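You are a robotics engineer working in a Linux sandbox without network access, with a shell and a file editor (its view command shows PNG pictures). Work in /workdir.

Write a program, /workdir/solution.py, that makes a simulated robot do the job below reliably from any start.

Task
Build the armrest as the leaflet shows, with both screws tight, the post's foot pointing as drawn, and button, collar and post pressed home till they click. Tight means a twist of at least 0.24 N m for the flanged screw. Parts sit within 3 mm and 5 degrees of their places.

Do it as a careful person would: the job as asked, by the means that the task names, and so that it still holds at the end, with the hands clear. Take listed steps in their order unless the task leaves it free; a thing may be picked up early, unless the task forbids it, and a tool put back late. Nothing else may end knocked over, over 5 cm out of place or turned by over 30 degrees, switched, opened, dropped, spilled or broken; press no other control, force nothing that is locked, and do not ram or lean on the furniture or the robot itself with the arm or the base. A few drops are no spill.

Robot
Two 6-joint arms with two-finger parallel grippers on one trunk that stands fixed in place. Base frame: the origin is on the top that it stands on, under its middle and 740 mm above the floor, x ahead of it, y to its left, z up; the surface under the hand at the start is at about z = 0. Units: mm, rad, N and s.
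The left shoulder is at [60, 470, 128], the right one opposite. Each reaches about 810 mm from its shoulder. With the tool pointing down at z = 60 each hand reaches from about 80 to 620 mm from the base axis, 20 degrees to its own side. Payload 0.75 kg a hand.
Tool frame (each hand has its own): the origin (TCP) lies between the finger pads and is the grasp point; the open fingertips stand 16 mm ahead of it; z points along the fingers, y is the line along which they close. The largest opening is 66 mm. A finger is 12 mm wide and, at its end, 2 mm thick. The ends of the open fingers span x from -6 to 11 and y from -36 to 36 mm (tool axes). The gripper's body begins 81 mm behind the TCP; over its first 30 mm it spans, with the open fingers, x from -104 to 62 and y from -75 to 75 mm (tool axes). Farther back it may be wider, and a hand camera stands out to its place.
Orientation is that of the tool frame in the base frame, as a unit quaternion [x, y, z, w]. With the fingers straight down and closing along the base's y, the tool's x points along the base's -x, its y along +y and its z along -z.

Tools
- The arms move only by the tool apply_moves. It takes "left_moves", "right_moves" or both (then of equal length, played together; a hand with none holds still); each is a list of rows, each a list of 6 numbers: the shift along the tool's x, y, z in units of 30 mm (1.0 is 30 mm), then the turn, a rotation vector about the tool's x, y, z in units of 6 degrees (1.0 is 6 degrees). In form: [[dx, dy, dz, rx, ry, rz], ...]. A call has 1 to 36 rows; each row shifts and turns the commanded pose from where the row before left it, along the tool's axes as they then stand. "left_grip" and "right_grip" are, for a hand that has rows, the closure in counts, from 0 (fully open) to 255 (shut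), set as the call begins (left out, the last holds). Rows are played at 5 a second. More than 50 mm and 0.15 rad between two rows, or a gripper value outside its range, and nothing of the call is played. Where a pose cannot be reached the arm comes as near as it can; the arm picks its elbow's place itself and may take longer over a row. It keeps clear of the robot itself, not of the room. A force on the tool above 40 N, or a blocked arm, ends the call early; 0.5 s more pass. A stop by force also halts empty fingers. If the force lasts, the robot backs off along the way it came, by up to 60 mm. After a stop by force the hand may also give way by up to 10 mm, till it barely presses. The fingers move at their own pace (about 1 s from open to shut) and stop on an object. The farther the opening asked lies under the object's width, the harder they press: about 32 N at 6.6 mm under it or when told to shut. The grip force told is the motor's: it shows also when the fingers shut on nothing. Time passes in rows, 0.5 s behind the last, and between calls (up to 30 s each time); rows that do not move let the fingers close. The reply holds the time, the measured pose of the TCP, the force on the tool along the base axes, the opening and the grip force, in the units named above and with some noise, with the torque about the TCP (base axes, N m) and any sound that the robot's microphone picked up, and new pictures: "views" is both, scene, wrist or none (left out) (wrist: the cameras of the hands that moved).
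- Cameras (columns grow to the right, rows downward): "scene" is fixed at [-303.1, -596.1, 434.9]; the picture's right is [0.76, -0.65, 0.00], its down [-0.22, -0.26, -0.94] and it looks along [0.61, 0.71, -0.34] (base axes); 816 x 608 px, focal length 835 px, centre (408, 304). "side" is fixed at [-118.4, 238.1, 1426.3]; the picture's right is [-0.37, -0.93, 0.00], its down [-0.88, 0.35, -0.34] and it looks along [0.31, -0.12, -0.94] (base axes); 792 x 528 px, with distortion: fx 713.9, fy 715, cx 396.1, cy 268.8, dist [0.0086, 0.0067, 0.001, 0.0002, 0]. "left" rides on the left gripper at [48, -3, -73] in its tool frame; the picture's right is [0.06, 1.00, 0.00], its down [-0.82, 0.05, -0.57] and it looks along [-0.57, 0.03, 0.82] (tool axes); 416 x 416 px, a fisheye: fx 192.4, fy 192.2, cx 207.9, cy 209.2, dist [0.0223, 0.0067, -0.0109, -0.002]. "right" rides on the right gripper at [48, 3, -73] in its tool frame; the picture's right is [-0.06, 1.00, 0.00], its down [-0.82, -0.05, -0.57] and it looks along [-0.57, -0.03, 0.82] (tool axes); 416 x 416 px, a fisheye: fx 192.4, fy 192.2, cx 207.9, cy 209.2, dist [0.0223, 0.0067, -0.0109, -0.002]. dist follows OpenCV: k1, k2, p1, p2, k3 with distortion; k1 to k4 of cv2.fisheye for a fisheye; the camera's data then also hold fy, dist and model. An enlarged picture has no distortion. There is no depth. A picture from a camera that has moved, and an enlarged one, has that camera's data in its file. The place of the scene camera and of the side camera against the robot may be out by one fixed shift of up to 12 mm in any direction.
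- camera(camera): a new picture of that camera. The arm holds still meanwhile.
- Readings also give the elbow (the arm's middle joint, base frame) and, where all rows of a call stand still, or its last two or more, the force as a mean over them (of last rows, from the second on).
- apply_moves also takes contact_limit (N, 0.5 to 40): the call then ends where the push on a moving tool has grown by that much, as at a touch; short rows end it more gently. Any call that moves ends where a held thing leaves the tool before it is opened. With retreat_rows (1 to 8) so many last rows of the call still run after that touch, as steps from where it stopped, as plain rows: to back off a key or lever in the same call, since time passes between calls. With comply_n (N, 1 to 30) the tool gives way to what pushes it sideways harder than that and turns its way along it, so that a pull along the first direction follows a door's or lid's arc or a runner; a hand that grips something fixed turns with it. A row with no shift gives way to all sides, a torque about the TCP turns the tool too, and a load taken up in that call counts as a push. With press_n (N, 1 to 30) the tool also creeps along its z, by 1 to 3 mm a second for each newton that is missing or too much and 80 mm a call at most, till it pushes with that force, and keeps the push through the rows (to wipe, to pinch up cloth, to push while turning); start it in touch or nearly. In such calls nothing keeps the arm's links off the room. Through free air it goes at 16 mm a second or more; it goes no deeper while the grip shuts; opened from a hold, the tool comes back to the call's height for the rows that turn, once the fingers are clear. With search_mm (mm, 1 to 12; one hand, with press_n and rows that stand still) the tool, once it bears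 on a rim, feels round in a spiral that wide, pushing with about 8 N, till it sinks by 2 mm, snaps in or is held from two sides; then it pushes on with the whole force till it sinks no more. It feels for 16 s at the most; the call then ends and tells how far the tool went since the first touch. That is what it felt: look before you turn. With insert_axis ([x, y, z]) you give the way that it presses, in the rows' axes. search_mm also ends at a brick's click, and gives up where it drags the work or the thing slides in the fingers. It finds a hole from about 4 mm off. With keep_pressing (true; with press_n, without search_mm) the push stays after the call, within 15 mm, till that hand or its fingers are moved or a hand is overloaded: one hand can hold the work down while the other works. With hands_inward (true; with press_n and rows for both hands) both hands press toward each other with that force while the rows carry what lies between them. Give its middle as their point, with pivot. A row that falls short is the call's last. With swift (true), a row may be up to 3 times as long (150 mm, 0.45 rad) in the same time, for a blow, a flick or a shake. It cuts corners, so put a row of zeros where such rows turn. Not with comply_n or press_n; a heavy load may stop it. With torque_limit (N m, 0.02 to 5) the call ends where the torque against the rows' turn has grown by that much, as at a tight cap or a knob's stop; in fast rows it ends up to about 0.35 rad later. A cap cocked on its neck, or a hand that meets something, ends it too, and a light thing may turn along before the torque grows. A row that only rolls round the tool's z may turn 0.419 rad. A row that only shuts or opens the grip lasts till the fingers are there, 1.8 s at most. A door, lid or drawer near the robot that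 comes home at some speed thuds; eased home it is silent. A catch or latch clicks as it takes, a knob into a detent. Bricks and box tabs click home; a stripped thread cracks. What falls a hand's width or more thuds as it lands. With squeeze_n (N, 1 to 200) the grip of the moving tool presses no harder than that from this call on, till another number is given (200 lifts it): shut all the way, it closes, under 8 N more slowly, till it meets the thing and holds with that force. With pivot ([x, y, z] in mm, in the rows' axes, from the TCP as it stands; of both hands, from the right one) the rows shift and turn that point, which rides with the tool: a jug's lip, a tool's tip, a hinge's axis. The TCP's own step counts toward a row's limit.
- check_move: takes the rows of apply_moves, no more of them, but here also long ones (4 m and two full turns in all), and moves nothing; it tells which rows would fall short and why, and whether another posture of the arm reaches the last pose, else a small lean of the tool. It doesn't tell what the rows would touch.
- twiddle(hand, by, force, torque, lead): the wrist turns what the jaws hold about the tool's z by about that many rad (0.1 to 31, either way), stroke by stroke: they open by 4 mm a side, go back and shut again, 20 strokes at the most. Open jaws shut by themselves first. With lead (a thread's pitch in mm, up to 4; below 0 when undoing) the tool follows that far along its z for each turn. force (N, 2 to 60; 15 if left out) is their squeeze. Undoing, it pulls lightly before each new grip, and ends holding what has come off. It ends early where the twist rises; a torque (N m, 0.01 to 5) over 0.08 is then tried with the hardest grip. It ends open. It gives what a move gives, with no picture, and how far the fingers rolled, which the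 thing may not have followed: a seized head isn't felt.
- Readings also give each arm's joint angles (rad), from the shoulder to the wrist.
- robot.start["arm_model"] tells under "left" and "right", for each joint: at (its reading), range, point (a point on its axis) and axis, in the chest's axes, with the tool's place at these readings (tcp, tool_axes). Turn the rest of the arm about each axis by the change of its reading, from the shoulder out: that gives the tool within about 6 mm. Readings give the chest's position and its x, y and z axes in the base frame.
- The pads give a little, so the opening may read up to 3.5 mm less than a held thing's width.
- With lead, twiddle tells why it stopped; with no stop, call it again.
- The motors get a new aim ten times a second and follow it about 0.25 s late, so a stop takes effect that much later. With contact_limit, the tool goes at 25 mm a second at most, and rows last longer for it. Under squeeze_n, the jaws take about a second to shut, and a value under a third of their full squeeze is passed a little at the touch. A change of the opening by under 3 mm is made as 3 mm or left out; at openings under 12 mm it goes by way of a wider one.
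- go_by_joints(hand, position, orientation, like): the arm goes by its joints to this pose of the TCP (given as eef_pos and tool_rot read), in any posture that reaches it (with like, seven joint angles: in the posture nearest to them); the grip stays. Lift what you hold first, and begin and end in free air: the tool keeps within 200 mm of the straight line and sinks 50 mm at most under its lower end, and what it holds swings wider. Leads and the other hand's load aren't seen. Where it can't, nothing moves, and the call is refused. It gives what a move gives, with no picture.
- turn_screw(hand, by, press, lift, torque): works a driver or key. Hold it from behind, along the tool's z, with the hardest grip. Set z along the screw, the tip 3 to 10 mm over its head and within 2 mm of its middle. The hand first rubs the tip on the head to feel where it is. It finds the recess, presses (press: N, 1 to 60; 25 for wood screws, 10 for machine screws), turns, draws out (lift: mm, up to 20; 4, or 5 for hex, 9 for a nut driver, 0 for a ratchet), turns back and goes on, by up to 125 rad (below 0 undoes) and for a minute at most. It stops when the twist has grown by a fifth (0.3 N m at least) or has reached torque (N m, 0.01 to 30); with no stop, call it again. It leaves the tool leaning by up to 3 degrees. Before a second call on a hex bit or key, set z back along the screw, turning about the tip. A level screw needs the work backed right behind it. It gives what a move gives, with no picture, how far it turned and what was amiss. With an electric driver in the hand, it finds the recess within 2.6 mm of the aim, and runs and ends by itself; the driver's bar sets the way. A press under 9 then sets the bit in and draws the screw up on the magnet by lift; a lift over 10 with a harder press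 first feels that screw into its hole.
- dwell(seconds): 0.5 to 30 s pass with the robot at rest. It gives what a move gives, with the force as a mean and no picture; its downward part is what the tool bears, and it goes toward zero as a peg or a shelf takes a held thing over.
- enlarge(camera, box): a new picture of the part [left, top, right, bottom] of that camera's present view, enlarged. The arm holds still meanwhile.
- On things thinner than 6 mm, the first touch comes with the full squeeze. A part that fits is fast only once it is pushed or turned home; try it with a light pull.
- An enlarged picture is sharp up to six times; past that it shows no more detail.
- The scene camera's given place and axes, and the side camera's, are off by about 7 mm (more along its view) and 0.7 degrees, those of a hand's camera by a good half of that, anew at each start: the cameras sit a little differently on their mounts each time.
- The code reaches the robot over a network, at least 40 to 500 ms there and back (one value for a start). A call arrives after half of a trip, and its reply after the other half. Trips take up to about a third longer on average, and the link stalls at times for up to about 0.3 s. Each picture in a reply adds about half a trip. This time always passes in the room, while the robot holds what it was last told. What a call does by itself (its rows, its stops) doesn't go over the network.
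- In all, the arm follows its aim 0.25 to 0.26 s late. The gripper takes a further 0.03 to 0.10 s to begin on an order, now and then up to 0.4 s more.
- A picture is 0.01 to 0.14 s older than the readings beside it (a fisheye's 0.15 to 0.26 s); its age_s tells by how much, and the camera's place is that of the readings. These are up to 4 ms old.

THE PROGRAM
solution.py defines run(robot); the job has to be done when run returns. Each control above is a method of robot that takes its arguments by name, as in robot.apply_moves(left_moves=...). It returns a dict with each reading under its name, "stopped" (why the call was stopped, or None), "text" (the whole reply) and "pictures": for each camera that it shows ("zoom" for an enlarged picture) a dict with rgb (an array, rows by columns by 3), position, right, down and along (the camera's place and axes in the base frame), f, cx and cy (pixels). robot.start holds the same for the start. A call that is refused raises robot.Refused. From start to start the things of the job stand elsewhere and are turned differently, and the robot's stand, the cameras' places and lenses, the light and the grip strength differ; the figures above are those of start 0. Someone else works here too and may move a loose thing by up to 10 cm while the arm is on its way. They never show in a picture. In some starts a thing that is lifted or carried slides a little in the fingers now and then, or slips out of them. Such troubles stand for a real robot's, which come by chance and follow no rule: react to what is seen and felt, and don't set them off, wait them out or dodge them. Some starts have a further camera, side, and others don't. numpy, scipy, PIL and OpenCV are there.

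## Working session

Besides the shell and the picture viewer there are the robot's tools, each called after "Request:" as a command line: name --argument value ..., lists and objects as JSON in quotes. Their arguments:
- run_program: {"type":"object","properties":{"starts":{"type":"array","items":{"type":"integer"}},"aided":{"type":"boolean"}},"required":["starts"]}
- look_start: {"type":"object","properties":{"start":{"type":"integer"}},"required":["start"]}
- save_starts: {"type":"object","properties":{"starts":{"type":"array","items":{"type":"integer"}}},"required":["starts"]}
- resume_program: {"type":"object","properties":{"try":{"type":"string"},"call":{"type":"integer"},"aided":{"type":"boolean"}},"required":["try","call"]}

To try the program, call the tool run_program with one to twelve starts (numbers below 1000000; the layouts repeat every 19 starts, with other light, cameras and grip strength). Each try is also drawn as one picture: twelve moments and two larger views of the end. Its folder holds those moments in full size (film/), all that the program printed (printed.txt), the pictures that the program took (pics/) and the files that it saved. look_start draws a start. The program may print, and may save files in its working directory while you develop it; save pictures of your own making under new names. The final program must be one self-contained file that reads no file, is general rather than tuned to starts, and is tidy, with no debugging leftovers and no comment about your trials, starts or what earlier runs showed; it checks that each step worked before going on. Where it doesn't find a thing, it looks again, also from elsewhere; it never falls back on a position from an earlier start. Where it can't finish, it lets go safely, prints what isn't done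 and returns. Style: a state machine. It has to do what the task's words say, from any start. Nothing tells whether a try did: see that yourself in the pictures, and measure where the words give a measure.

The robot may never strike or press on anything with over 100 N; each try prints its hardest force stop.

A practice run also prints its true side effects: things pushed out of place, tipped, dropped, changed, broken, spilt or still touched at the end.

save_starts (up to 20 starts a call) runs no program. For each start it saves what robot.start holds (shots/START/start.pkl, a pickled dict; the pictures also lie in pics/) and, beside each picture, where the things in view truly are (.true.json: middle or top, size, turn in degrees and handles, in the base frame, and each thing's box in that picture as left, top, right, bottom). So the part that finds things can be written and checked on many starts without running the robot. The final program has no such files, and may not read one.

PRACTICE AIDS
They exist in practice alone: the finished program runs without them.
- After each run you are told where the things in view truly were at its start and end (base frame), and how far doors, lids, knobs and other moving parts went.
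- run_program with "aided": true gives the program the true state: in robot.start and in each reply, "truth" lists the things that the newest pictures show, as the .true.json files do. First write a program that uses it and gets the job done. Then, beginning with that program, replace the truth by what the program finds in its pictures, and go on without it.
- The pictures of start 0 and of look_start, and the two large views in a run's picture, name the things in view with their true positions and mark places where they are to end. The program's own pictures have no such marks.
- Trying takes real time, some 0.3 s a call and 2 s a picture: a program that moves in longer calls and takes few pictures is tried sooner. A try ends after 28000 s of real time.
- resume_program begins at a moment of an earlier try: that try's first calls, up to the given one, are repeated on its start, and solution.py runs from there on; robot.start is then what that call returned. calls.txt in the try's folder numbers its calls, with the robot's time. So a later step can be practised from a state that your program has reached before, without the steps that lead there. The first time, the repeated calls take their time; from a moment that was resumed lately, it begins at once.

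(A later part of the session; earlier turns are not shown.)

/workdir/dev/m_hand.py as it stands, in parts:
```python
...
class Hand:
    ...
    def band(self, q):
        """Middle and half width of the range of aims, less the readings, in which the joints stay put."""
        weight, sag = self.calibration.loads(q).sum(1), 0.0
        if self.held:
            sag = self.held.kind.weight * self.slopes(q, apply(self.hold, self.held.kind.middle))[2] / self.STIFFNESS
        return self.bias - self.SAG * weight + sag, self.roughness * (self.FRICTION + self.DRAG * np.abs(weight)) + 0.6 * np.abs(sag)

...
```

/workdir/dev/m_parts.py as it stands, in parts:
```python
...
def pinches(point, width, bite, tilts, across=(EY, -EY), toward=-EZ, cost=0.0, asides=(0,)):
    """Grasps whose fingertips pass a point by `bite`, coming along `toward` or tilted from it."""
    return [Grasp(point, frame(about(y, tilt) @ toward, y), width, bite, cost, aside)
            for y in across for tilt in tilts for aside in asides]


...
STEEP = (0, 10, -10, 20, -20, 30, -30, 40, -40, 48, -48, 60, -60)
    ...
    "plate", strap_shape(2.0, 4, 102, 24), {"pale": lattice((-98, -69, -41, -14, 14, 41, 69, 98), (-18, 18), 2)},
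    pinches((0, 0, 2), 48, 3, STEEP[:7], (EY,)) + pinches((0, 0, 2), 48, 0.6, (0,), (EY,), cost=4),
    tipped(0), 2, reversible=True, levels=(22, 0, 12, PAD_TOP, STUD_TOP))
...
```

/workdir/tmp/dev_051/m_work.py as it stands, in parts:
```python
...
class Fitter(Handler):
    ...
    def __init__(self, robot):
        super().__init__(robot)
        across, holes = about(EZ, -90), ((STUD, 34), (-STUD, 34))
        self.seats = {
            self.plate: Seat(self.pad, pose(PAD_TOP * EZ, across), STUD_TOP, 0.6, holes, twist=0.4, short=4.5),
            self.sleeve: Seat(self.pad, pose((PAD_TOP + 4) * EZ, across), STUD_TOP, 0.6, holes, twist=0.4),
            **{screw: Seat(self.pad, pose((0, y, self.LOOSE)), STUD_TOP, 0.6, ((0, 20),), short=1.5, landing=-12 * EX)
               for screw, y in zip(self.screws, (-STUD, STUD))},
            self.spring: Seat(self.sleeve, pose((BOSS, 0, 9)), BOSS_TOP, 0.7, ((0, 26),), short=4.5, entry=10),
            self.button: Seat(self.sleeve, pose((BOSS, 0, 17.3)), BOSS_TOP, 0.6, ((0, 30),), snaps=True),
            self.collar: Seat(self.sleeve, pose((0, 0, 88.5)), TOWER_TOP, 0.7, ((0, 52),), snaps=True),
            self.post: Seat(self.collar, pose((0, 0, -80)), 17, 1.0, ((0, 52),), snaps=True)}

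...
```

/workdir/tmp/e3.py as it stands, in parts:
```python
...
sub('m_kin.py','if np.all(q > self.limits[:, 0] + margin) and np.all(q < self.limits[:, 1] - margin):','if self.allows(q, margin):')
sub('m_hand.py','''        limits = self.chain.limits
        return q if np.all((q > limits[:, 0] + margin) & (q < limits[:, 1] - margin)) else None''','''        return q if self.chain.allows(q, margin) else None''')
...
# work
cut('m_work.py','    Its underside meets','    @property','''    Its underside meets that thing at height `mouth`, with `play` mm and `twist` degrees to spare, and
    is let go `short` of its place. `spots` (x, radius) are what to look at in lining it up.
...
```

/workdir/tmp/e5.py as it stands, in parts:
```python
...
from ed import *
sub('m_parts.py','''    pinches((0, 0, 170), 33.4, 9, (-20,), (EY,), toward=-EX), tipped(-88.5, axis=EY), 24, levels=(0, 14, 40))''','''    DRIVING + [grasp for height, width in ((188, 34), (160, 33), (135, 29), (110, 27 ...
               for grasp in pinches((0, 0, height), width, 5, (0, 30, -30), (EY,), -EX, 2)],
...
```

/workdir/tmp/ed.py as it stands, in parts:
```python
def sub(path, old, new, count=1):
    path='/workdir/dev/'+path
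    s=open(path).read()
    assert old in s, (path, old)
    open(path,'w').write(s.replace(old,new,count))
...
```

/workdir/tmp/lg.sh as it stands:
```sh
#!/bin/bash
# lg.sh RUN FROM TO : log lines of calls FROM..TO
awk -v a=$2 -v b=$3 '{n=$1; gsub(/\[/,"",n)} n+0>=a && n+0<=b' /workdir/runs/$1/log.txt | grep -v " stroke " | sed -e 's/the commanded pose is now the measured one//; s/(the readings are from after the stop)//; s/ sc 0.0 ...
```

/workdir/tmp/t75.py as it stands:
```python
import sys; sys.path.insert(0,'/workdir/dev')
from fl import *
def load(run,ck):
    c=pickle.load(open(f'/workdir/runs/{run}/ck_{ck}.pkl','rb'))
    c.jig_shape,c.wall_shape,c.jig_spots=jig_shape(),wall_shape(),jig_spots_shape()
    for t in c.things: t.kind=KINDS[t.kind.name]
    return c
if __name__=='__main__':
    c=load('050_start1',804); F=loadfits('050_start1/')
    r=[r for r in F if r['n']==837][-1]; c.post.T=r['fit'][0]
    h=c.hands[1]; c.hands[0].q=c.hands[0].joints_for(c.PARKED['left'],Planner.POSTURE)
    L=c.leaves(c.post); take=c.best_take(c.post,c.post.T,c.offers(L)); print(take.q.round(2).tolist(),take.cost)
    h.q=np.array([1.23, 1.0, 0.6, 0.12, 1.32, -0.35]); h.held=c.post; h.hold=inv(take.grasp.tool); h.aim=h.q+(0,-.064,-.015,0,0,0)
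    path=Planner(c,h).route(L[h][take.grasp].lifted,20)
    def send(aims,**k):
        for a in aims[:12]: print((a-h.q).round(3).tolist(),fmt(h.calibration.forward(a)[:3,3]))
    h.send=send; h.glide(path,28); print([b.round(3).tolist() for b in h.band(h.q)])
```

```bash
cd /workdir/tmp; cat > e1.py <<'EOF'
from ed import *
sub('m_hand.py','+ 0.6 * np.abs(sag)','+ 0.6 * np.abs(sag) * (self.DRAG > 0)')
sub('m_parts.py','pinches((0, 0, 2), 48, 3, STEEP[:7], (EY,)) + pinches((0, 0, 2), 48, 0.6, (0,), (EY,), cost=4),','pinches((0, 0, 2), 48, 4.5, STEEP[:7], (EY,)) + pinches((0, 0, 2), 48, 3, STEEP[:7], (EY,), cost=2)\n    + pinches((0, 0, 2), 48, 0.6, (0,), (EY,), cost=4),')
sub('m_work.py','twist=0.4, short=4.5)','twist=0.4, short=5.0)')
EOF
python e1.py; cd ..; for s in 33 36; do bash tmp/lg.sh 051_start$s 0 3000 165 | sed -n '/state  TIGHTEN/,/state  STOW/p' | grep -v "refit\|checkpoint\|large\|examine\|at grasp\|closed" | sed -e 's/ERR.*//' | awk '/ turn r /{printf "%s ",$(NF-1); next} {print}' | cut -c1-190 | head -75; echo; done
```

```text
414 791s state  TIGHTEN
414 791s pick r screwdriver 33.20 18.50 1.00 47
419 799s inspect r screwdriver sh 0.81 n 686 sc 1.71 moved [1.33 -1.45 -1.10 0.14 -0.56 1.11] p [419.4 -297.9 13.6] tilt 89 
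427 814s turns r 55 -50 3.55
433 822s hold r screwdriver sh 0.65 n 259 moved [-1.9 0.9 -0.8 0.1 2.5 0.5] p [337.1 -48.2 177.1] tilt 3 
436 828s hold r screwdriver sh 0.65 n 99 moved [1.45 -0.74 -0.42 1.14 0.31 0.39] p [339.6 -48.2 163.3] tilt 2 
441 835s felt r -0.89 [-1.3 -3.2 6.4]
0.12] 0.14] 0.14] 0.14] 0.13] 0.12] 0.16] 455 858s hold r screwdriver sh 0.65 n 92 moved [-0.5 3.1 -0.1 1.7 0.5 0.3] p [336.5 -43.7 166.5] tilt 3 
460 865s felt r 0.47 [-4.3 -2.9 8.3]
0.12] 0.15] 0.14] 0.14] 0.10] 0.17] 0.15] 473 887s hold r screwdriver sh 0.67 n 103 moved [-1.1 2.7 -0.1 1.9 0.1 -0.4] p [335.9 -44.5 169.0] tilt 3 
477 893s felt r 0.56 [-2.4 -1.4 7.0]
0.18] 0.13] 0.13] 0.11] 0.14] 0.10] 0.19] 490 915s hold r screwdriver sh 0.64 n 107 moved [-1.0 2.9 -0.1 2.0 0.6 0.0] p [335.7 -44.3 166.7] tilt 3 
496 924s felt r 0.64 [-3.8 -3.5 6.3]
0.18] 0.14] 0.15] 0.16] 0.12] 0.14] 0.14] 510 946s hold r screwdriver sh 0.75 n 71 moved [0.6 1.1 -0.4 3.4 1.7 1.6] p [338.1 -45.8 168.3] tilt 5 
510 TROUBLE TIGHTEN Trouble: the screwdriver has swung in the fingers ['run', 'do_tighten', 'tighten', 'sight_tip']
517 959s hold r screwdriver sh 0.89 n 326 moved [-2.0 -0.7 -1.1 -0.0 -0.7 0.3] p [416.6 -297.4 34.0] tilt 78 
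519 964s put r screwdriver [-1.9 1.6 2.0] [-1.1 -1.0 5.6]
529 978s pick r screwdriver 33.20 23.54 1.89 47
533 985s inspect r screwdriver sh 0.79 n 675 sc 1.71 moved [0.46 0.27 -0.87 0.12 -0.33 1.30] p [417.1 -295.5 13.9] tilt 89 
538 996s turns r 60 -45 3.85
544 1005s hold r screwdriver sh 0.71 n 290 moved [-1.0 0.7 1.7 1.0 2.6 0.9] p [339.0 -48.1 178.7] tilt 3 
547 1011s hold r screwdriver sh 0.66 n 107 moved [0.6 -1.4 2.9 -2.5 -1.1 -0.6] p [338.3 -50.1 168.4] tilt 3 
550 1016s felt r -5.19 [0.2 -1.4 11.3]
0.16] 0.14] 0.16] 0.17] 0.17] 0.17] 0.12] 564 1038s hold r screwdriver sh 0.74 n 110 moved [-0.2 3.6 -0.4 3.9 1.4 1.2] p [335.5 -43.5 165.8] tilt 5 
569 1046s felt r -3.07 [-5.5 -4.9 9.8]
0.17] 0.15] 0.14] 0.12] 0.08] 0.13] 0.15] 584 1070s hold r screwdriver sh 0.67 n 95 moved [-1.0 2.0 -0.1 2.3 0.6 -0.4] p [335.9 -44.9 165.3] tilt 3 
591 1079s felt r 2.72 [-3.8 -4.2 6.9]
0.18] 0.18] 0.17] 0.19] 0.12] 0.15] 0.17] 605 1102s hold r screwdriver sh 0.54 n 98 moved [-1.0 2.9 -0.0 1.4 0.3 -0.0] p [335.9 -44.7 166.1] tilt 3 
612 1112s felt r 0.57 [-6.0 -5.4 8.1]
0.24] 0.15] 0.16] 0.15] 0.11] 0.16] 0.15] 627 1135s hold r screwdriver sh 0.59 n 97 moved [-0.7 3.2 -0.1 2.3 0.3 -0.1] p [335.9 -43.9 165.3] tilt 4 
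627 TROUBLE TIGHTEN Trouble: the screwdriver has swung in the fingers ['run', 'do_tighten', 'tighten', 'sight_tip']
634 1149s hold r screwdriver sh 0.87 n 411 moved [-1.54 -0.61 0.66 -0.14 0.33 -0.66] p [415.0 -300.8 31.5] tilt 79 
636 1154s put r screwdriver [-2.2 2.7 1.1] [-5.2 -1.2 9.4]
646 1168s pick r screwdriver 33.20 23.54 2.39 47
650 1176s inspect r screwdriver sh 0.73 n 649 sc 1.64 moved [0.67 0.71 -1.02 0.17 -0.50 1.44] p [417.0 -294.4 13.7] tilt 89 
663 1196s turns r 60 -45 4.43
669 1206s hold r screwdriver sh 0.61 n 210 moved [-4.1 5.5 -1.9 7.3 5.8 1.1] p [334.1 -43.6 173.4] tilt 9 
669 TROUBLE TIGHTEN Trouble: the screwdriver has swung in the fingers ['run', 'do_tighten', 'tighten', 'sight_tip']
675 1218s hold r screwdriver sh 0.85 n 529 moved [0.6 1.3 5.0 2.3 -5.9 -0.2] p [420.7 -300.1 34.5] tilt 85 
678 1225s put r screwdriver [-0.99 0.95 0.77] [0.4 0.9 7.7]
688 1238s pick r screwdriver 33.20 18.50 2.52 47
692 1245s inspect r screwdriver sh 0.77 n 654 sc 1.68 moved [0.48 0.33 -0.43 0.06 -0.30 0.67] p [416.0 -298.7 14.3] tilt 89 
698 1257s turns r 55 -50 3.36
704 1266s hold r screwdriver sh 0.67 n 247 moved [-0.20 1.64 1.46 1.13 1.15 0.54] p [339.3 -48.0 176.1] tilt 2 
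707 1271s hold r screwdriver sh 0.70 n 116 moved [1.10 -1.62 0.54 0.04 -0.21 0.01] p [338.6 -48.3 164.3] tilt 1 
709 1275s felt r -4.48 [-5.3 -3.1 9.9]
0.18] 0.13] 0.13] 0.20] 0.13] 0.13] 0.15] 723 1298s hold r screwdriver sh 0.61 n 90 moved [0.85 1.38 -0.09 1.23 -0.36 0.13] p [337.6 -44.5 165.2] tilt 3 
725 1302s felt r -2.51 [-6.5 -3.9 6.6]
0.17] 0.15] 0.11] 0.17] 0.08] 0.14] 0.19] 740 1326s hold r screwdriver sh 0.56 n 83 moved [-0.7 2.2 -0.0 0.8 0.1 -0.0] p [335.6 -44.6 165.0] tilt 2 
749 1338s felt r 2.80 [-2.8 -1.8 8.3]
0.11] 0.15] 0.14] 0.13] 0.13] 0.20] 0.17] 764 1361s hold r screwdriver sh 0.60 n 93 moved [-0.57 1.98 -0.05 1.22 0.37 0.03] p [336.4 -44.5 165.5] tilt 3 
771 1371s felt r 0.42 [-3.6 -4.9 8.6]
0.16] 0.15] 0.17] 0.13] 0.06] 0.19] 0.11] 785 1394s hold r screwdriver sh 0.64 n 102 moved [-0.9 2.5 -0.0 1.5 0.4 -0.0] p [334.9 -45.1 165.0] tilt 2 
789 1400s felt r 0.39 [-1.1 -1.8 6.3]
0.18] 0.16] 0.12] 0.14] 0.14] 0.17] 0.18] 803 1423s hold r screwdriver sh 0.59 n 103 moved [-0.8 2.1 -0.0 1.3 0.6 0.1] p [335.9 -45.0 163.9] tilt 3 
807 1430s felt r 0.32 [-1.8 -2.3 8.0]
0.14] 0.15] 0.18] 0.14] 0.16] 0.15] 0.18] 821 1453s hold r screwdriver sh 0.63 n 110 moved [-0.9 2.2 -0.0 1.2 0.5 0.0] p [336.0 -44.7 164.4] tilt 2 
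821 TROUBLE TIGHTEN Trouble: the screwdriver has swung in the fingers ['run', 'do_tighten', 'tighten', 'sight_tip']
828 1465s hold r screwdriver sh 0.87 n 398 moved [-2.5 -0.8 1.0 -0.1 0.5 -0.3] p [414.4 -296.9 31.5] tilt 79 
830 1471s put r screwdriver [-2.7 1.7 1.9] [-3.1 -1.1 5.9]
840 1484s pick r screwdriver 33.20 23.61 3.39 47
844 1492s inspect r screwdriver sh 0.81 n 673 sc 1.70 moved [-0.40 0.64 -0.44 0.02 0.04 1.07] p [416.1 -296.4 14.3] tilt 88 
850 1503s turns r 55 -50 3.78
856 1512s hold r screwdriver sh 0.61 n 277 moved [0.5 1.1 -2.4 -0.8 -0.3 -0.3] p [341.9 -48.2 169.1] tilt 2 
859 1517s hold r screwdriver sh 0.67 n 90 moved [0.02 1.27 -0.98 1.21 0.52 0.24] p [336.7 -45.9 160.2] tilt 2 
867 1528s felt r -2.00 [-3.8 -3.2 7.7]
0.17] 0.17] 0.17] 0.17] 0.12] 0.14] 0.12] 881 1551s hold r screwdriver sh 0.70 n 94 moved [-0.9 3.7 -0.1 2.2 0.8 0.4] p [335.1 -42.8 164.9] tilt 3 
888 1560s felt r 2.75 [-4.4 -4.3 8.4]
0.10] 0.14] 0.13] 0.14] 0.21] 0.51] 0.79] 901 1584s turns r 65 -40 5.93
907 1590s hold r screwdriver sh 0.67 n 277 moved [-3.3 4.0 -0.5 2.9 2.3 0.3] p [331.4 115.9 177.8] tilt 10 
910 1595s hold r screwdriver sh 0.57 n 84 moved [-0.17 0.03 0.03 -0.52 -0.66 -0.05] p [330.8 111.4 166.1] tilt 9 
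918 1607s felt r 0.20 [1.4 0.7 9.8]
0.10] 0.10] 0.14] 0.14] 0.17] 0.59] 0.56] 930 1630s state  STOW

415 747s state  TIGHTEN
415 747s pick r screwdriver 33.20 18.50 1.01 47
420 754s inspect r screwdriver sh 0.76 n 658 sc 1.68 moved [1.1 1.0 -2.1 -0.2 -0.1 -1.6] p [448.3 -299.1 12.6] tilt 89 
426 764s turns r 55 -50 3.60
432 773s hold r screwdriver sh 0.72 n 296 moved [0.2 0.1 2.1 1.3 0.5 0.1] p [343.2 -50.7 182.2] tilt 1 
435 777s hold r screwdriver sh 0.69 n 107 moved [0.10 -0.16 0.95 0.94 -0.30 -0.15] p [341.4 -51.6 167.9] tilt 2 
438 781s felt r -2.78 [0.6 -0.3 8.2]
0.11] 0.11] 0.12] 0.18] 0.10] 0.13] 0.18] 451 801s hold r screwdriver sh 0.62 n 93 moved [-1.16 1.04 -0.02 0.57 1.03 0.10] p [338.2 -49.7 169.0] tilt 2 
455 807s felt r 0.60 [-4.2 -2.3 6.3]
0.14] 0.11] 0.10] 0.10] 0.12] 0.14] 0.16] 468 826s hold r screwdriver sh 0.62 n 98 moved [-1.2 2.5 -0.0 1.1 1.0 0.2] p [338.4 -48.2 167.7] tilt 2 
473 832s felt r 0.52 [-5.3 -2.4 6.3]
0.17] 0.14] 0.10] 0.15] 0.14] 0.15] 0.19] 486 852s hold r screwdriver sh 0.66 n 107 moved [-1.1 2.6 -0.1 1.8 0.8 0.1] p [338.7 -48.4 168.3] tilt 3 
493 861s felt r 0.83 [-3.3 -3.0 8.4]
0.16] 0.16] 0.13] 0.17] 0.13] 0.13] 0.23] 507 881s hold r screwdriver sh 0.79 n 130 moved [-1.1 2.3 -0.0 1.4 0.6 -0.0] p [339.0 -48.5 167.1] tilt 3 
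511 887s felt r 0.87 [-3.8 -2.6 6.6]
0.13] 0.14] 0.10] 0.14] 0.13] 0.14] 0.17] 524 907s hold r screwdriver sh 0.67 n 127 moved [-1.5 2.8 -0.1 1.9 1.1 0.1] p [338.4 -48.7 167.3] tilt 3 
524 TROUBLE TIGHTEN Trouble: the screwdriver has swung in the fingers ['run', 'do_tighten', 'tighten', 'sight_tip']
531 918s hold r screwdriver sh 0.90 n 400 moved [-1.75 -0.36 1.09 -0.20 0.64 -0.14] p [441.9 -302.2 30.4] tilt 77 
534 924s put r screwdriver [-1.6 1.1 2.1] [-1.3 -0.7 7.0]
552 946s pick r screwdriver 33.20 23.61 1.90 47
556 957s inspect r screwdriver sh 0.79 n 675 sc 1.71 moved [1.44 0.98 -1.39 0.06 -0.02 0.73] p [448.5 -295.3 13.3] tilt 89 
562 967s turns r 55 -50 3.75
568 976s hold r screwdriver sh 0.64 n 267 moved [-0.45 0.94 -0.40 1.89 0.75 -0.04] p [343.7 -50.4 183.0] tilt 2 
571 981s hold r screwdriver sh 0.64 n 111 moved [-0.09 -0.21 0.83 -0.08 -0.15 0.01] p [340.1 -52.2 164.0] tilt 1 
574 986s felt r -0.52 [-1.7 -2.2 6.4]
0.16] 0.18] 0.10] 0.15] 0.16] 0.14] 0.18] 587 1005s hold r screwdriver sh 0.67 n 92 moved [-1.4 2.1 -0.1 1.7 1.2 0.1] p [338.1 -49.3 166.3] tilt 3 
592 1012s felt r 0.63 [-5.8 -3.4 7.3]
0.18] 0.15] 0.09] 0.11] 0.06] 0.13] 0.17] 605 1031s hold r screwdriver sh 0.69 n 87 moved [-1.2 2.9 -0.1 1.9 0.9 0.2] p [338.5 -47.9 167.1] tilt 3 
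608 1036s felt r 0.63 [-1.1 -1.4 7.3]
0.16] 0.13] 0.12] 0.20] 0.51] 0.71] 619 1054s turns r 55 -50 7.18
625 1061s hold r screwdriver sh 0.65 n 200 moved [-3.9 5.9 -0.9 4.5 3.3 0.8] p [335.0 122.5 182.2] tilt 9 
625 TROUBLE TIGHTEN Trouble: the screwdriver has swung in the fingers ['run', 'do_tighten', 'tighten', 'sight_tip']
631 1072s hold r screwdriver sh 0.81 n 344 moved [5.5 0.7 -1.0 0.1 -0.8 0.1] p [451.8 -303.8 31.5] tilt 78 
635 1078s put r screwdriver [-1.3 2.1 1.2] [-3.0 -1.1 7.3]
645 1091s pick r screwdriver 33.20 23.61 2.41 47
649 1097s inspect r screwdriver sh 0.79 n 674 sc 1.69 moved [1.34 1.18 -1.39 0.16 -0.21 1.31] p [441.1 -298.2 13.3] tilt 89 
656 1108s turns r 65 -40 5.11
662 1118s hold r screwdriver sh 0.70 n 327 moved [-0.60 -0.22 0.39 0.03 0.46 0.00] p [339.0 112.2 169.9] tilt 3 
665 1122s hold r screwdriver sh 0.79 n 108 moved [-1.10 0.36 0.41 1.57 1.33 -0.11] p [335.6 112.4 168.0] tilt 7 
669 1128s felt r -6.45 [-5.1 -7.0 7.0]
0.14] 0.11] 0.15] 0.14] 0.21] 0.21] 0.15] 682 1148s hold r screwdriver sh 0.77 n 86 moved [-9.8 8.4 -2.6 6.9 10.3 4.0] p [323.4 119.7 155.2] tilt 15 
682 TROUBLE TIGHTEN Trouble: the screwdriver has swung in the fingers ['run', 'do_tighten', 'tighten', 'sight_tip']
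688 1157s hold r screwdriver sh 0.70 n 244 moved [4.3 0.1 -0.9 0.0 -0.8 0.2] p [447.7 -305.6 21.0] tilt 73 
695 1168s put r screwdriver [-6.5 1.5 0.6] [-3.4 0.1 4.3]
705 1180s pick r screwdriver 33.20 18.50 2.53 47
709 1186s inspect r screwdriver sh 0.81 n 692 sc 1.74 moved [1.5 1.4 -2.1 0.1 -0.2 0.7] p [427.9 -297.8 12.6] tilt 89 
715 1196s turns r 65 -40 4.31
721 1205s hold r screwdriver sh 0.75 n 300 moved [-0.37 0.28 -0.09 1.10 1.75 0.63] p [337.5 112.8 175.3] tilt 6 
724 1209s hold r screwdriver sh 0.71 n 125 moved [0.63 -0.68 -0.15 0.37 -0.18 0.01] p [337.2 112.7 164.1] tilt 6 
733 1220s felt r -3.79 [-8.3 -8.3 6.4]
0.16] 0.15] 0.65] 0.42] 0.52] 0.58] 743 1238s state  STOW
```

```bash
cd /workdir; bash tmp/lg.sh 051_start36 451 510 165 | grep -v "checkpoint" | sed -e 's/ERR.*//' | cut -c1-150; grep -h "^4[5-6][0-9] " runs/051_start36/trace.txt | cut -c1-200 | sed -n 5,22p
```

```text
451 801s refit r screw sh 0.98 n 135 moved [-0.45 -0.09 -0.00 -0.00 -0.00 0.00] p [339.3 -49.2 51.9] tilt 0 
451 801s hold r screwdriver sh 0.62 n 93 moved [-1.16 1.04 -0.02 0.57 1.03 0.10] p [338.2 -49.7 169.0] tilt 2 
455 807s felt r 0.60 [-4.2 -2.3 6.3]
456 809s turn r 3 [340.6 -47.9 57.2] [5.2 2.0 13.5] [0.22 0.00 0.14] 32.20
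457 810s turn r 6 [340.2 -49.3 57.2] [5.3 3.2 11.9] [0.21 -0.02 0.11] 32.20
458 811s turn r 9 [339.9 -49.9 57.4] [3.3 3.7 10.6] [0.21 0.01 0.10] 32.20
459 813s turn r 12 [339.6 -49.7 57.5] [3.7 4.8 8.3] [0.28 -0.04 0.10] 32.20
460 814s turn r 15 [337.2 -51.2 57.7] [-1.8 -4.2 4.5] [0.18 -0.07 0.12] 32.20
461 816s turn r 18 [336.6 -50.7 57.7] [-1.0 -4.0 8.6] [0.23 -0.11 0.14] 32.20
462 817s turn r 21 [335.4 -49.6 57.8] [-0.3 -4.1 8.3] [0.27 -0.12 0.16] 32.20
468 826s refit r screw sh 0.98 n 131 moved [-0.02 -0.14 -0.00 -0.00 -0.01 0.00] p [339.3 -49.3 51.7] tilt 0 
468 826s hold r screwdriver sh 0.62 n 98 moved [-1.2 2.5 -0.0 1.1 1.0 0.2] p [338.4 -48.2 167.7] tilt 2 
473 832s felt r 0.52 [-5.3 -2.4 6.3]
474 834s turn r 3 [339.8 -47.6 56.9] [4.9 3.4 14.4] [0.24 -0.01 0.17] 31.80
475 836s turn r 6 [339.4 -49.1 56.9] [3.9 2.1 11.4] [-0.05 0.03 0.14] 31.80
476 837s turn r 9 [339.2 -49.4 57.4] [4.5 3.5 10.6] [0.14 -0.01 0.10] 31.80
477 839s turn r 12 [339.0 -49.1 57.3] [2.8 3.5 8.6] [0.18 -0.12 0.15] 31.80
478 840s turn r 15 [335.7 -50.5 57.4] [-1.5 -4.4 3.6] [0.20 -0.11 0.14] 31.80
479 842s turn r 18 [335.9 -49.7 57.5] [-1.1 -3.9 8.2] [0.27 -0.10 0.15] 31.80
480 843s turn r 21 [335.1 -48.8 57.5] [0.3 -4.2 7.8] [0.41 -0.19 0.19] 31.80
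486 852s refit r screw sh 0.99 n 133 moved [0.04 -0.05 -0.00 -0.00 -0.01 0.00] p [339.3 -49.4 51.4] tilt 0 
486 852s hold r screwdriver sh 0.66 n 107 moved [-1.1 2.6 -0.1 1.8 0.8 0.1] p [338.7 -48.4 168.3] tilt 3 
493 861s felt r 0.83 [-3.3 -3.0 8.4]
494 863s turn r 3 [339.7 -46.9 57.0] [4.8 3.3 14.0] [0.20 0.02 0.16] 31.80
495 864s turn r 6 [339.0 -48.9 56.9] [4.6 1.7 14.3] [0.05 0.03 0.16] 31.80
496 866s turn r 9 [338.6 -49.3 57.1] [2.8 3.0 10.7] [0.10 0.16 0.13] 31.80
497 867s turn r 12 [338.2 -49.8 57.1] [1.0 1.4 8.1] [0.08 0.12 0.17] 31.80
498 869s turn r 15 [336.2 -50.8 56.9] [-1.5 -3.5 4.7] [0.35 -0.02 0.13] 31.80
499 870s turn r 18 [335.9 -50.0 57.1] [-1.4 -3.5 8.9] [0.23 -0.05 0.13] 31.80
500 872s turn r 21 [336.2 -49.5 57.2] [-0.2 -3.8 9.1] [0.31 -0.11 0.23] 31.80
507 881s refit r screw sh 0.97 n 127 moved [0.38 -0.15 -0.00 -0.00 -0.00 0.00] p [339.7 -49.5 51.2] tilt 0 
507 881s hold r screwdriver sh 0.79 n 130 moved [-1.1 2.3 -0.0 1.4 0.6 -0.0] p [339.0 -48.5 167.1] tilt 3 
455 r  2 lower      da    0    6    0    0    0    0 |dq    0    3   -0    7    0   -2 |a-q   -0    6    3  -17   -3   -1 |ld    1  -30    4    6   -4   -6 | [339.7 -44.5 57.8] [-4.2 -2.3 6.3] 0.01 32
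456 r  4 tighten    da   52 -159  234   81 -311   25 |dq   48 -151  210   82 -301   26 |a-q    4   -2   28  -18  -13   -2 |ld    1  -28    4    6   -4   -6 | [340.6 -47.9 57.2] [5.2 2.0 13.5] 0.14 32.
457 r  3 tighten    da   89 -120  155  140 -322   16 |dq   85 -121  160  133 -319   13 |a-q    8   -1   23  -10  -16    1 |ld    1  -26    4    6   -4   -6 | [340.2 -49.3 57.2] [5.3 3.2 11.9] 0.11 32.
458 r  3 tighten    da  140  -64   58   65 -365  112 |dq  135  -64   58   49 -360  120 |a-q   12   -1   23    6  -21   -6 |ld    1  -26    4    6   -4   -6 | [339.9 -49.9 57.4] [3.3 3.7 10.6] 0.10 32.
459 r  3 tighten    da  155  -13   14    1 -378  171 |dq  158  -15   16   -2 -387  173 |a-q    8    1   21    9  -13   -8 |ld    1  -26    4    6   -4   -6 | [339.6 -49.7 57.5] [3.7 4.8 8.3] 0.10 32.2
460 r  3 tighten    da  153   35  -35   47 -378  141 |dq  153   25  -12   51 -376  125 |a-q    8   11   -2    5  -15    8 |ld    1  -26    4    6   -4   -6 | [337.2 -51.2 57.7] [-1.8 -4.2 4.5] 0.12 32
461 r  3 tighten    da  112  106 -129  175 -339  -13 |dq  112  103 -135  169 -344   -7 |a-q    7   14    4   11  -10    2 |ld    1  -27    4    6   -4   -6 | [336.6 -50.7 57.7] [-1.0 -4.0 8.6] 0.14 32
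462 r  3 tighten    da   51  131 -194  144 -290   -1 |dq   55  130 -192  133 -292    6 |a-q    4   15    2   22   -8   -5 |ld    1  -28    4    6   -4   -6 | [335.4 -49.6 57.8] [-0.3 -4.1 8.3] 0.16 32
463 r  1 tighten    da   -3  -44    2  -16    4   -1 |dq    0    1   -3    2   -4   -2 |a-q    0  -30    7    4   -0   -4 |ld    1  -28    4    6   -4   -6 | [335.4 -49.9 58.1] [0.9 2.8 1.1] 0.02 32.2
464 r  1 rise       da    0  -36    0    0    0    0 |dq   -1  -17   -1   10   -0  -14 |a-q    2  -48    8   -6    0   10 |ld    1  -28    4    6   -4   -6 | [334.3 -51.1 64.8] [1.2 3.3 -2.9] 0.05 31.
465 r 17 tighten    da -746  111 -106 -639 2373 -450 |dq -742   68  -89 -648 2370 -433 |a-q   -2   -5   -9    2    3   -7 |ld    1  -27    1    6   -2   -5 | [340.7 -48.8 69.1] [-6.8 -2.9 -2.1] -0.13 
466 r  1 tighten    da    1   10   -6   -1    4   11 |dq    0   10   -6   -3    2    7 |a-q   -0   -5   -9    4    5   -3 |ld    1  -27    0    6   -0   -5 | [340.6 -49.2 66.1] [-6.6 -3.9 -2.7] -0.14 
467 r  1 tighten    da    0    0    0    0    0    0 |dq    0    0   -1   -0   -0    2 |a-q   -1   -5   -8    4    5   -5 |ld    1  -27    0    6   -0   -5 | [340.6 -49.1 66.3] [-6.4 -3.5 -2.0] -0.18 
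469 r  2 settle     da    0  -48    0  -22    0   -5 |dq    0   -5   -5  -21    4   -4 |a-q   -1  -48   -3    4    2   -7 |ld    1  -27    3    6   -1   -5 | [340.5 -48.1 66.6] [0.9 1.9 -3.8] -0.19 31
```

```bash
cd /workdir; wc -l dev/*.py; cat solution.py
```

```text
   100 dev/aid.py
    40 dev/ba2.py
    45 dev/basic.py
    29 dev/fake.py
    26 dev/fl.py
    88 dev/m_cell.py
   193 dev/m_find.py
   104 dev/m_geom.py
   417 dev/m_hand.py
   174 dev/m_job.py
    90 dev/m_kin.py
    77 dev/m_move.py
   159 dev/m_parts.py
   209 dev/m_plan.py
   165 dev/m_screw.py
   226 dev/m_shapes.py
   277 dev/m_skill.py
   149 dev/m_stock.py
   406 dev/m_vision.py
   233 dev/m_work.py
    31 dev/mover.py
    73 dev/param.py
    29 dev/sv.py
    23 dev/trace.py
    36 dev/util.py
  3399 total
import sys; sys.path.insert(0,'/workdir/dev')
from aid import *
def run(robot):
    DevJob(Rec(robot)).run()
```

```bash
cd /workdir; timeout 500 python tmp/t50.py 0 0 2 2>&1 | tail -30; cd tmp; timeout 300 python t96.py 2>&1 | tail -30
```

```text
 0 A[7s] pla:l0/0(2,w76) sle:l0/0(1,w74) scr:r0/0(2,w73) scr:l10/10(2,w81) drv:1 spr:r20/20(5,w85) but:r10/10(1,w74) col:r20/20(3,w78) pos:r16/73(14,w78)
 2 A[8s] pla:l10/10(4,w83) sle:l20/20(2,w79) scr:r0/0(12,w72) scr:l10/10(2,w82) drv:1 spr:r10/10(2,w72) but:r10/10(1,w72) col:r20/20(2,w76) <pos r3/2 z95 to [500.0 -420.0] tilt 88> pos:r16/73(13,w65)
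051_start36 [338.3 36.4 0.0] [508.2 16.4 20.0] [0.02 -1.00 0.03] [536.5 89.9 -0.5] 12.648230421173919
right 122.0 107 load 0.847 arm 60 stretch 588 [[12.2, 10.0], [12.5, 10.0], [12.7, 10.0]]
right 122.0 98 joints 0 ([0.61, 1.07, 0.47, 0.2, 1.64, -0.94], 600)
right 122.0 118 load 0.823 arm 60 stretch 564 [[11.9, -2.0], [12.2, -2.0], [12.4, -2.0]]
right 111.0 107 load 0.857 arm 60 stretch 594 [[11.9, 10.0], [12.2, 10.0], [12.4, 10.0]]
right 111.0 118 load 0.832 arm 60 stretch 569 [[11.6, 10.0], [11.9, 10.0], [12.1, 10.0]]
right 95.0 107 joints 1 ([0.58, 1.03, 0.43, 0.33, 1.63, -0.94], 602)
right 45.0 120 load 0.889 arm 60 stretch 599 [[9.5, 9.4], [9.8, 9.4], [10.0, 9.4]]
left [(np.float64(122.0), 107, np.float64(1.0), 8.5), (np.float64(122.0), 98, np.float64(1.0), np.float64(11.0)), (np.float64(111.0), 107, np.float64(1.0), np.float64(11.4)), (np.float64(111.0), 118, np.float64(0.9), np.float64(8.3))]
right [(np.float64(122.0), 107, np.float64(-1.0), 8.5), (np.float64(122.0), 98, np.float64(-1.0), np.float64(11.0)), (np.float64(111.0), 107, np.float64(-1.0), np.float64(11.4)), (np.float64(111.0), 118, np.float64(-0.9), np.float64(8.4))]
051_start37 [392.7 -10.1 0.0] [552.4 -3.8 20.3] [-0.10 -0.99 0.03] [582.6 29.3 -0.1] 0.09306497067278897
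right 122.0 107 load 0.853 arm 60 stretch 588 [[13.0, 0.2], [13.3, 0.2], [13.5, 0.2]]
right 122.0 98 joints 0 ([0.57, 1.11, 0.39, 0.16, 1.65, -0.92], 603)
right 122.0 118 load 0.826 arm 60 stretch 563 [[12.7, -2.0], [13.0, -2.0], [13.1, -2.0]]
right 111.0 107 load 0.864 arm 60 stretch 594 [[12.7, -0.9], [12.9, -0.9], [13.1, -0.9]]
right 111.0 118 load 0.836 arm 60 stretch 569 [[12.3, -1.4], [12.6, -1.4], [12.8, -1.4]]
right 95.0 107 joints 1 ([0.54, 1.06, 0.38, 0.28, 1.62, -0.92], 603)
right 45.0 120 joints 2 ([0.57, 1.09, 0.41, 0.45, 1.4, -0.92], 602)
left [(np.float64(122.0), 107, np.float64(1.0), 8.5), (np.float64(122.0), 98, np.float64(1.0), np.float64(11.0)), (np.float64(111.0), 107, np.float64(1.0), np.float64(11.4)), (np.float64(111.0), 118, np.float64(0.9), np.float64(8.3))]
right [(np.float64(122.0), 107, np.float64(-1.0), 8.5), (np.float64(122.0), 98, np.float64(-1.0), np.float64(11.0)), (np.float64(111.0), 107, np.float64(-1.0), np.float64(11.4)), (np.float64(111.0), 118, np.float64(-0.9), np.float64(8.3))]
```

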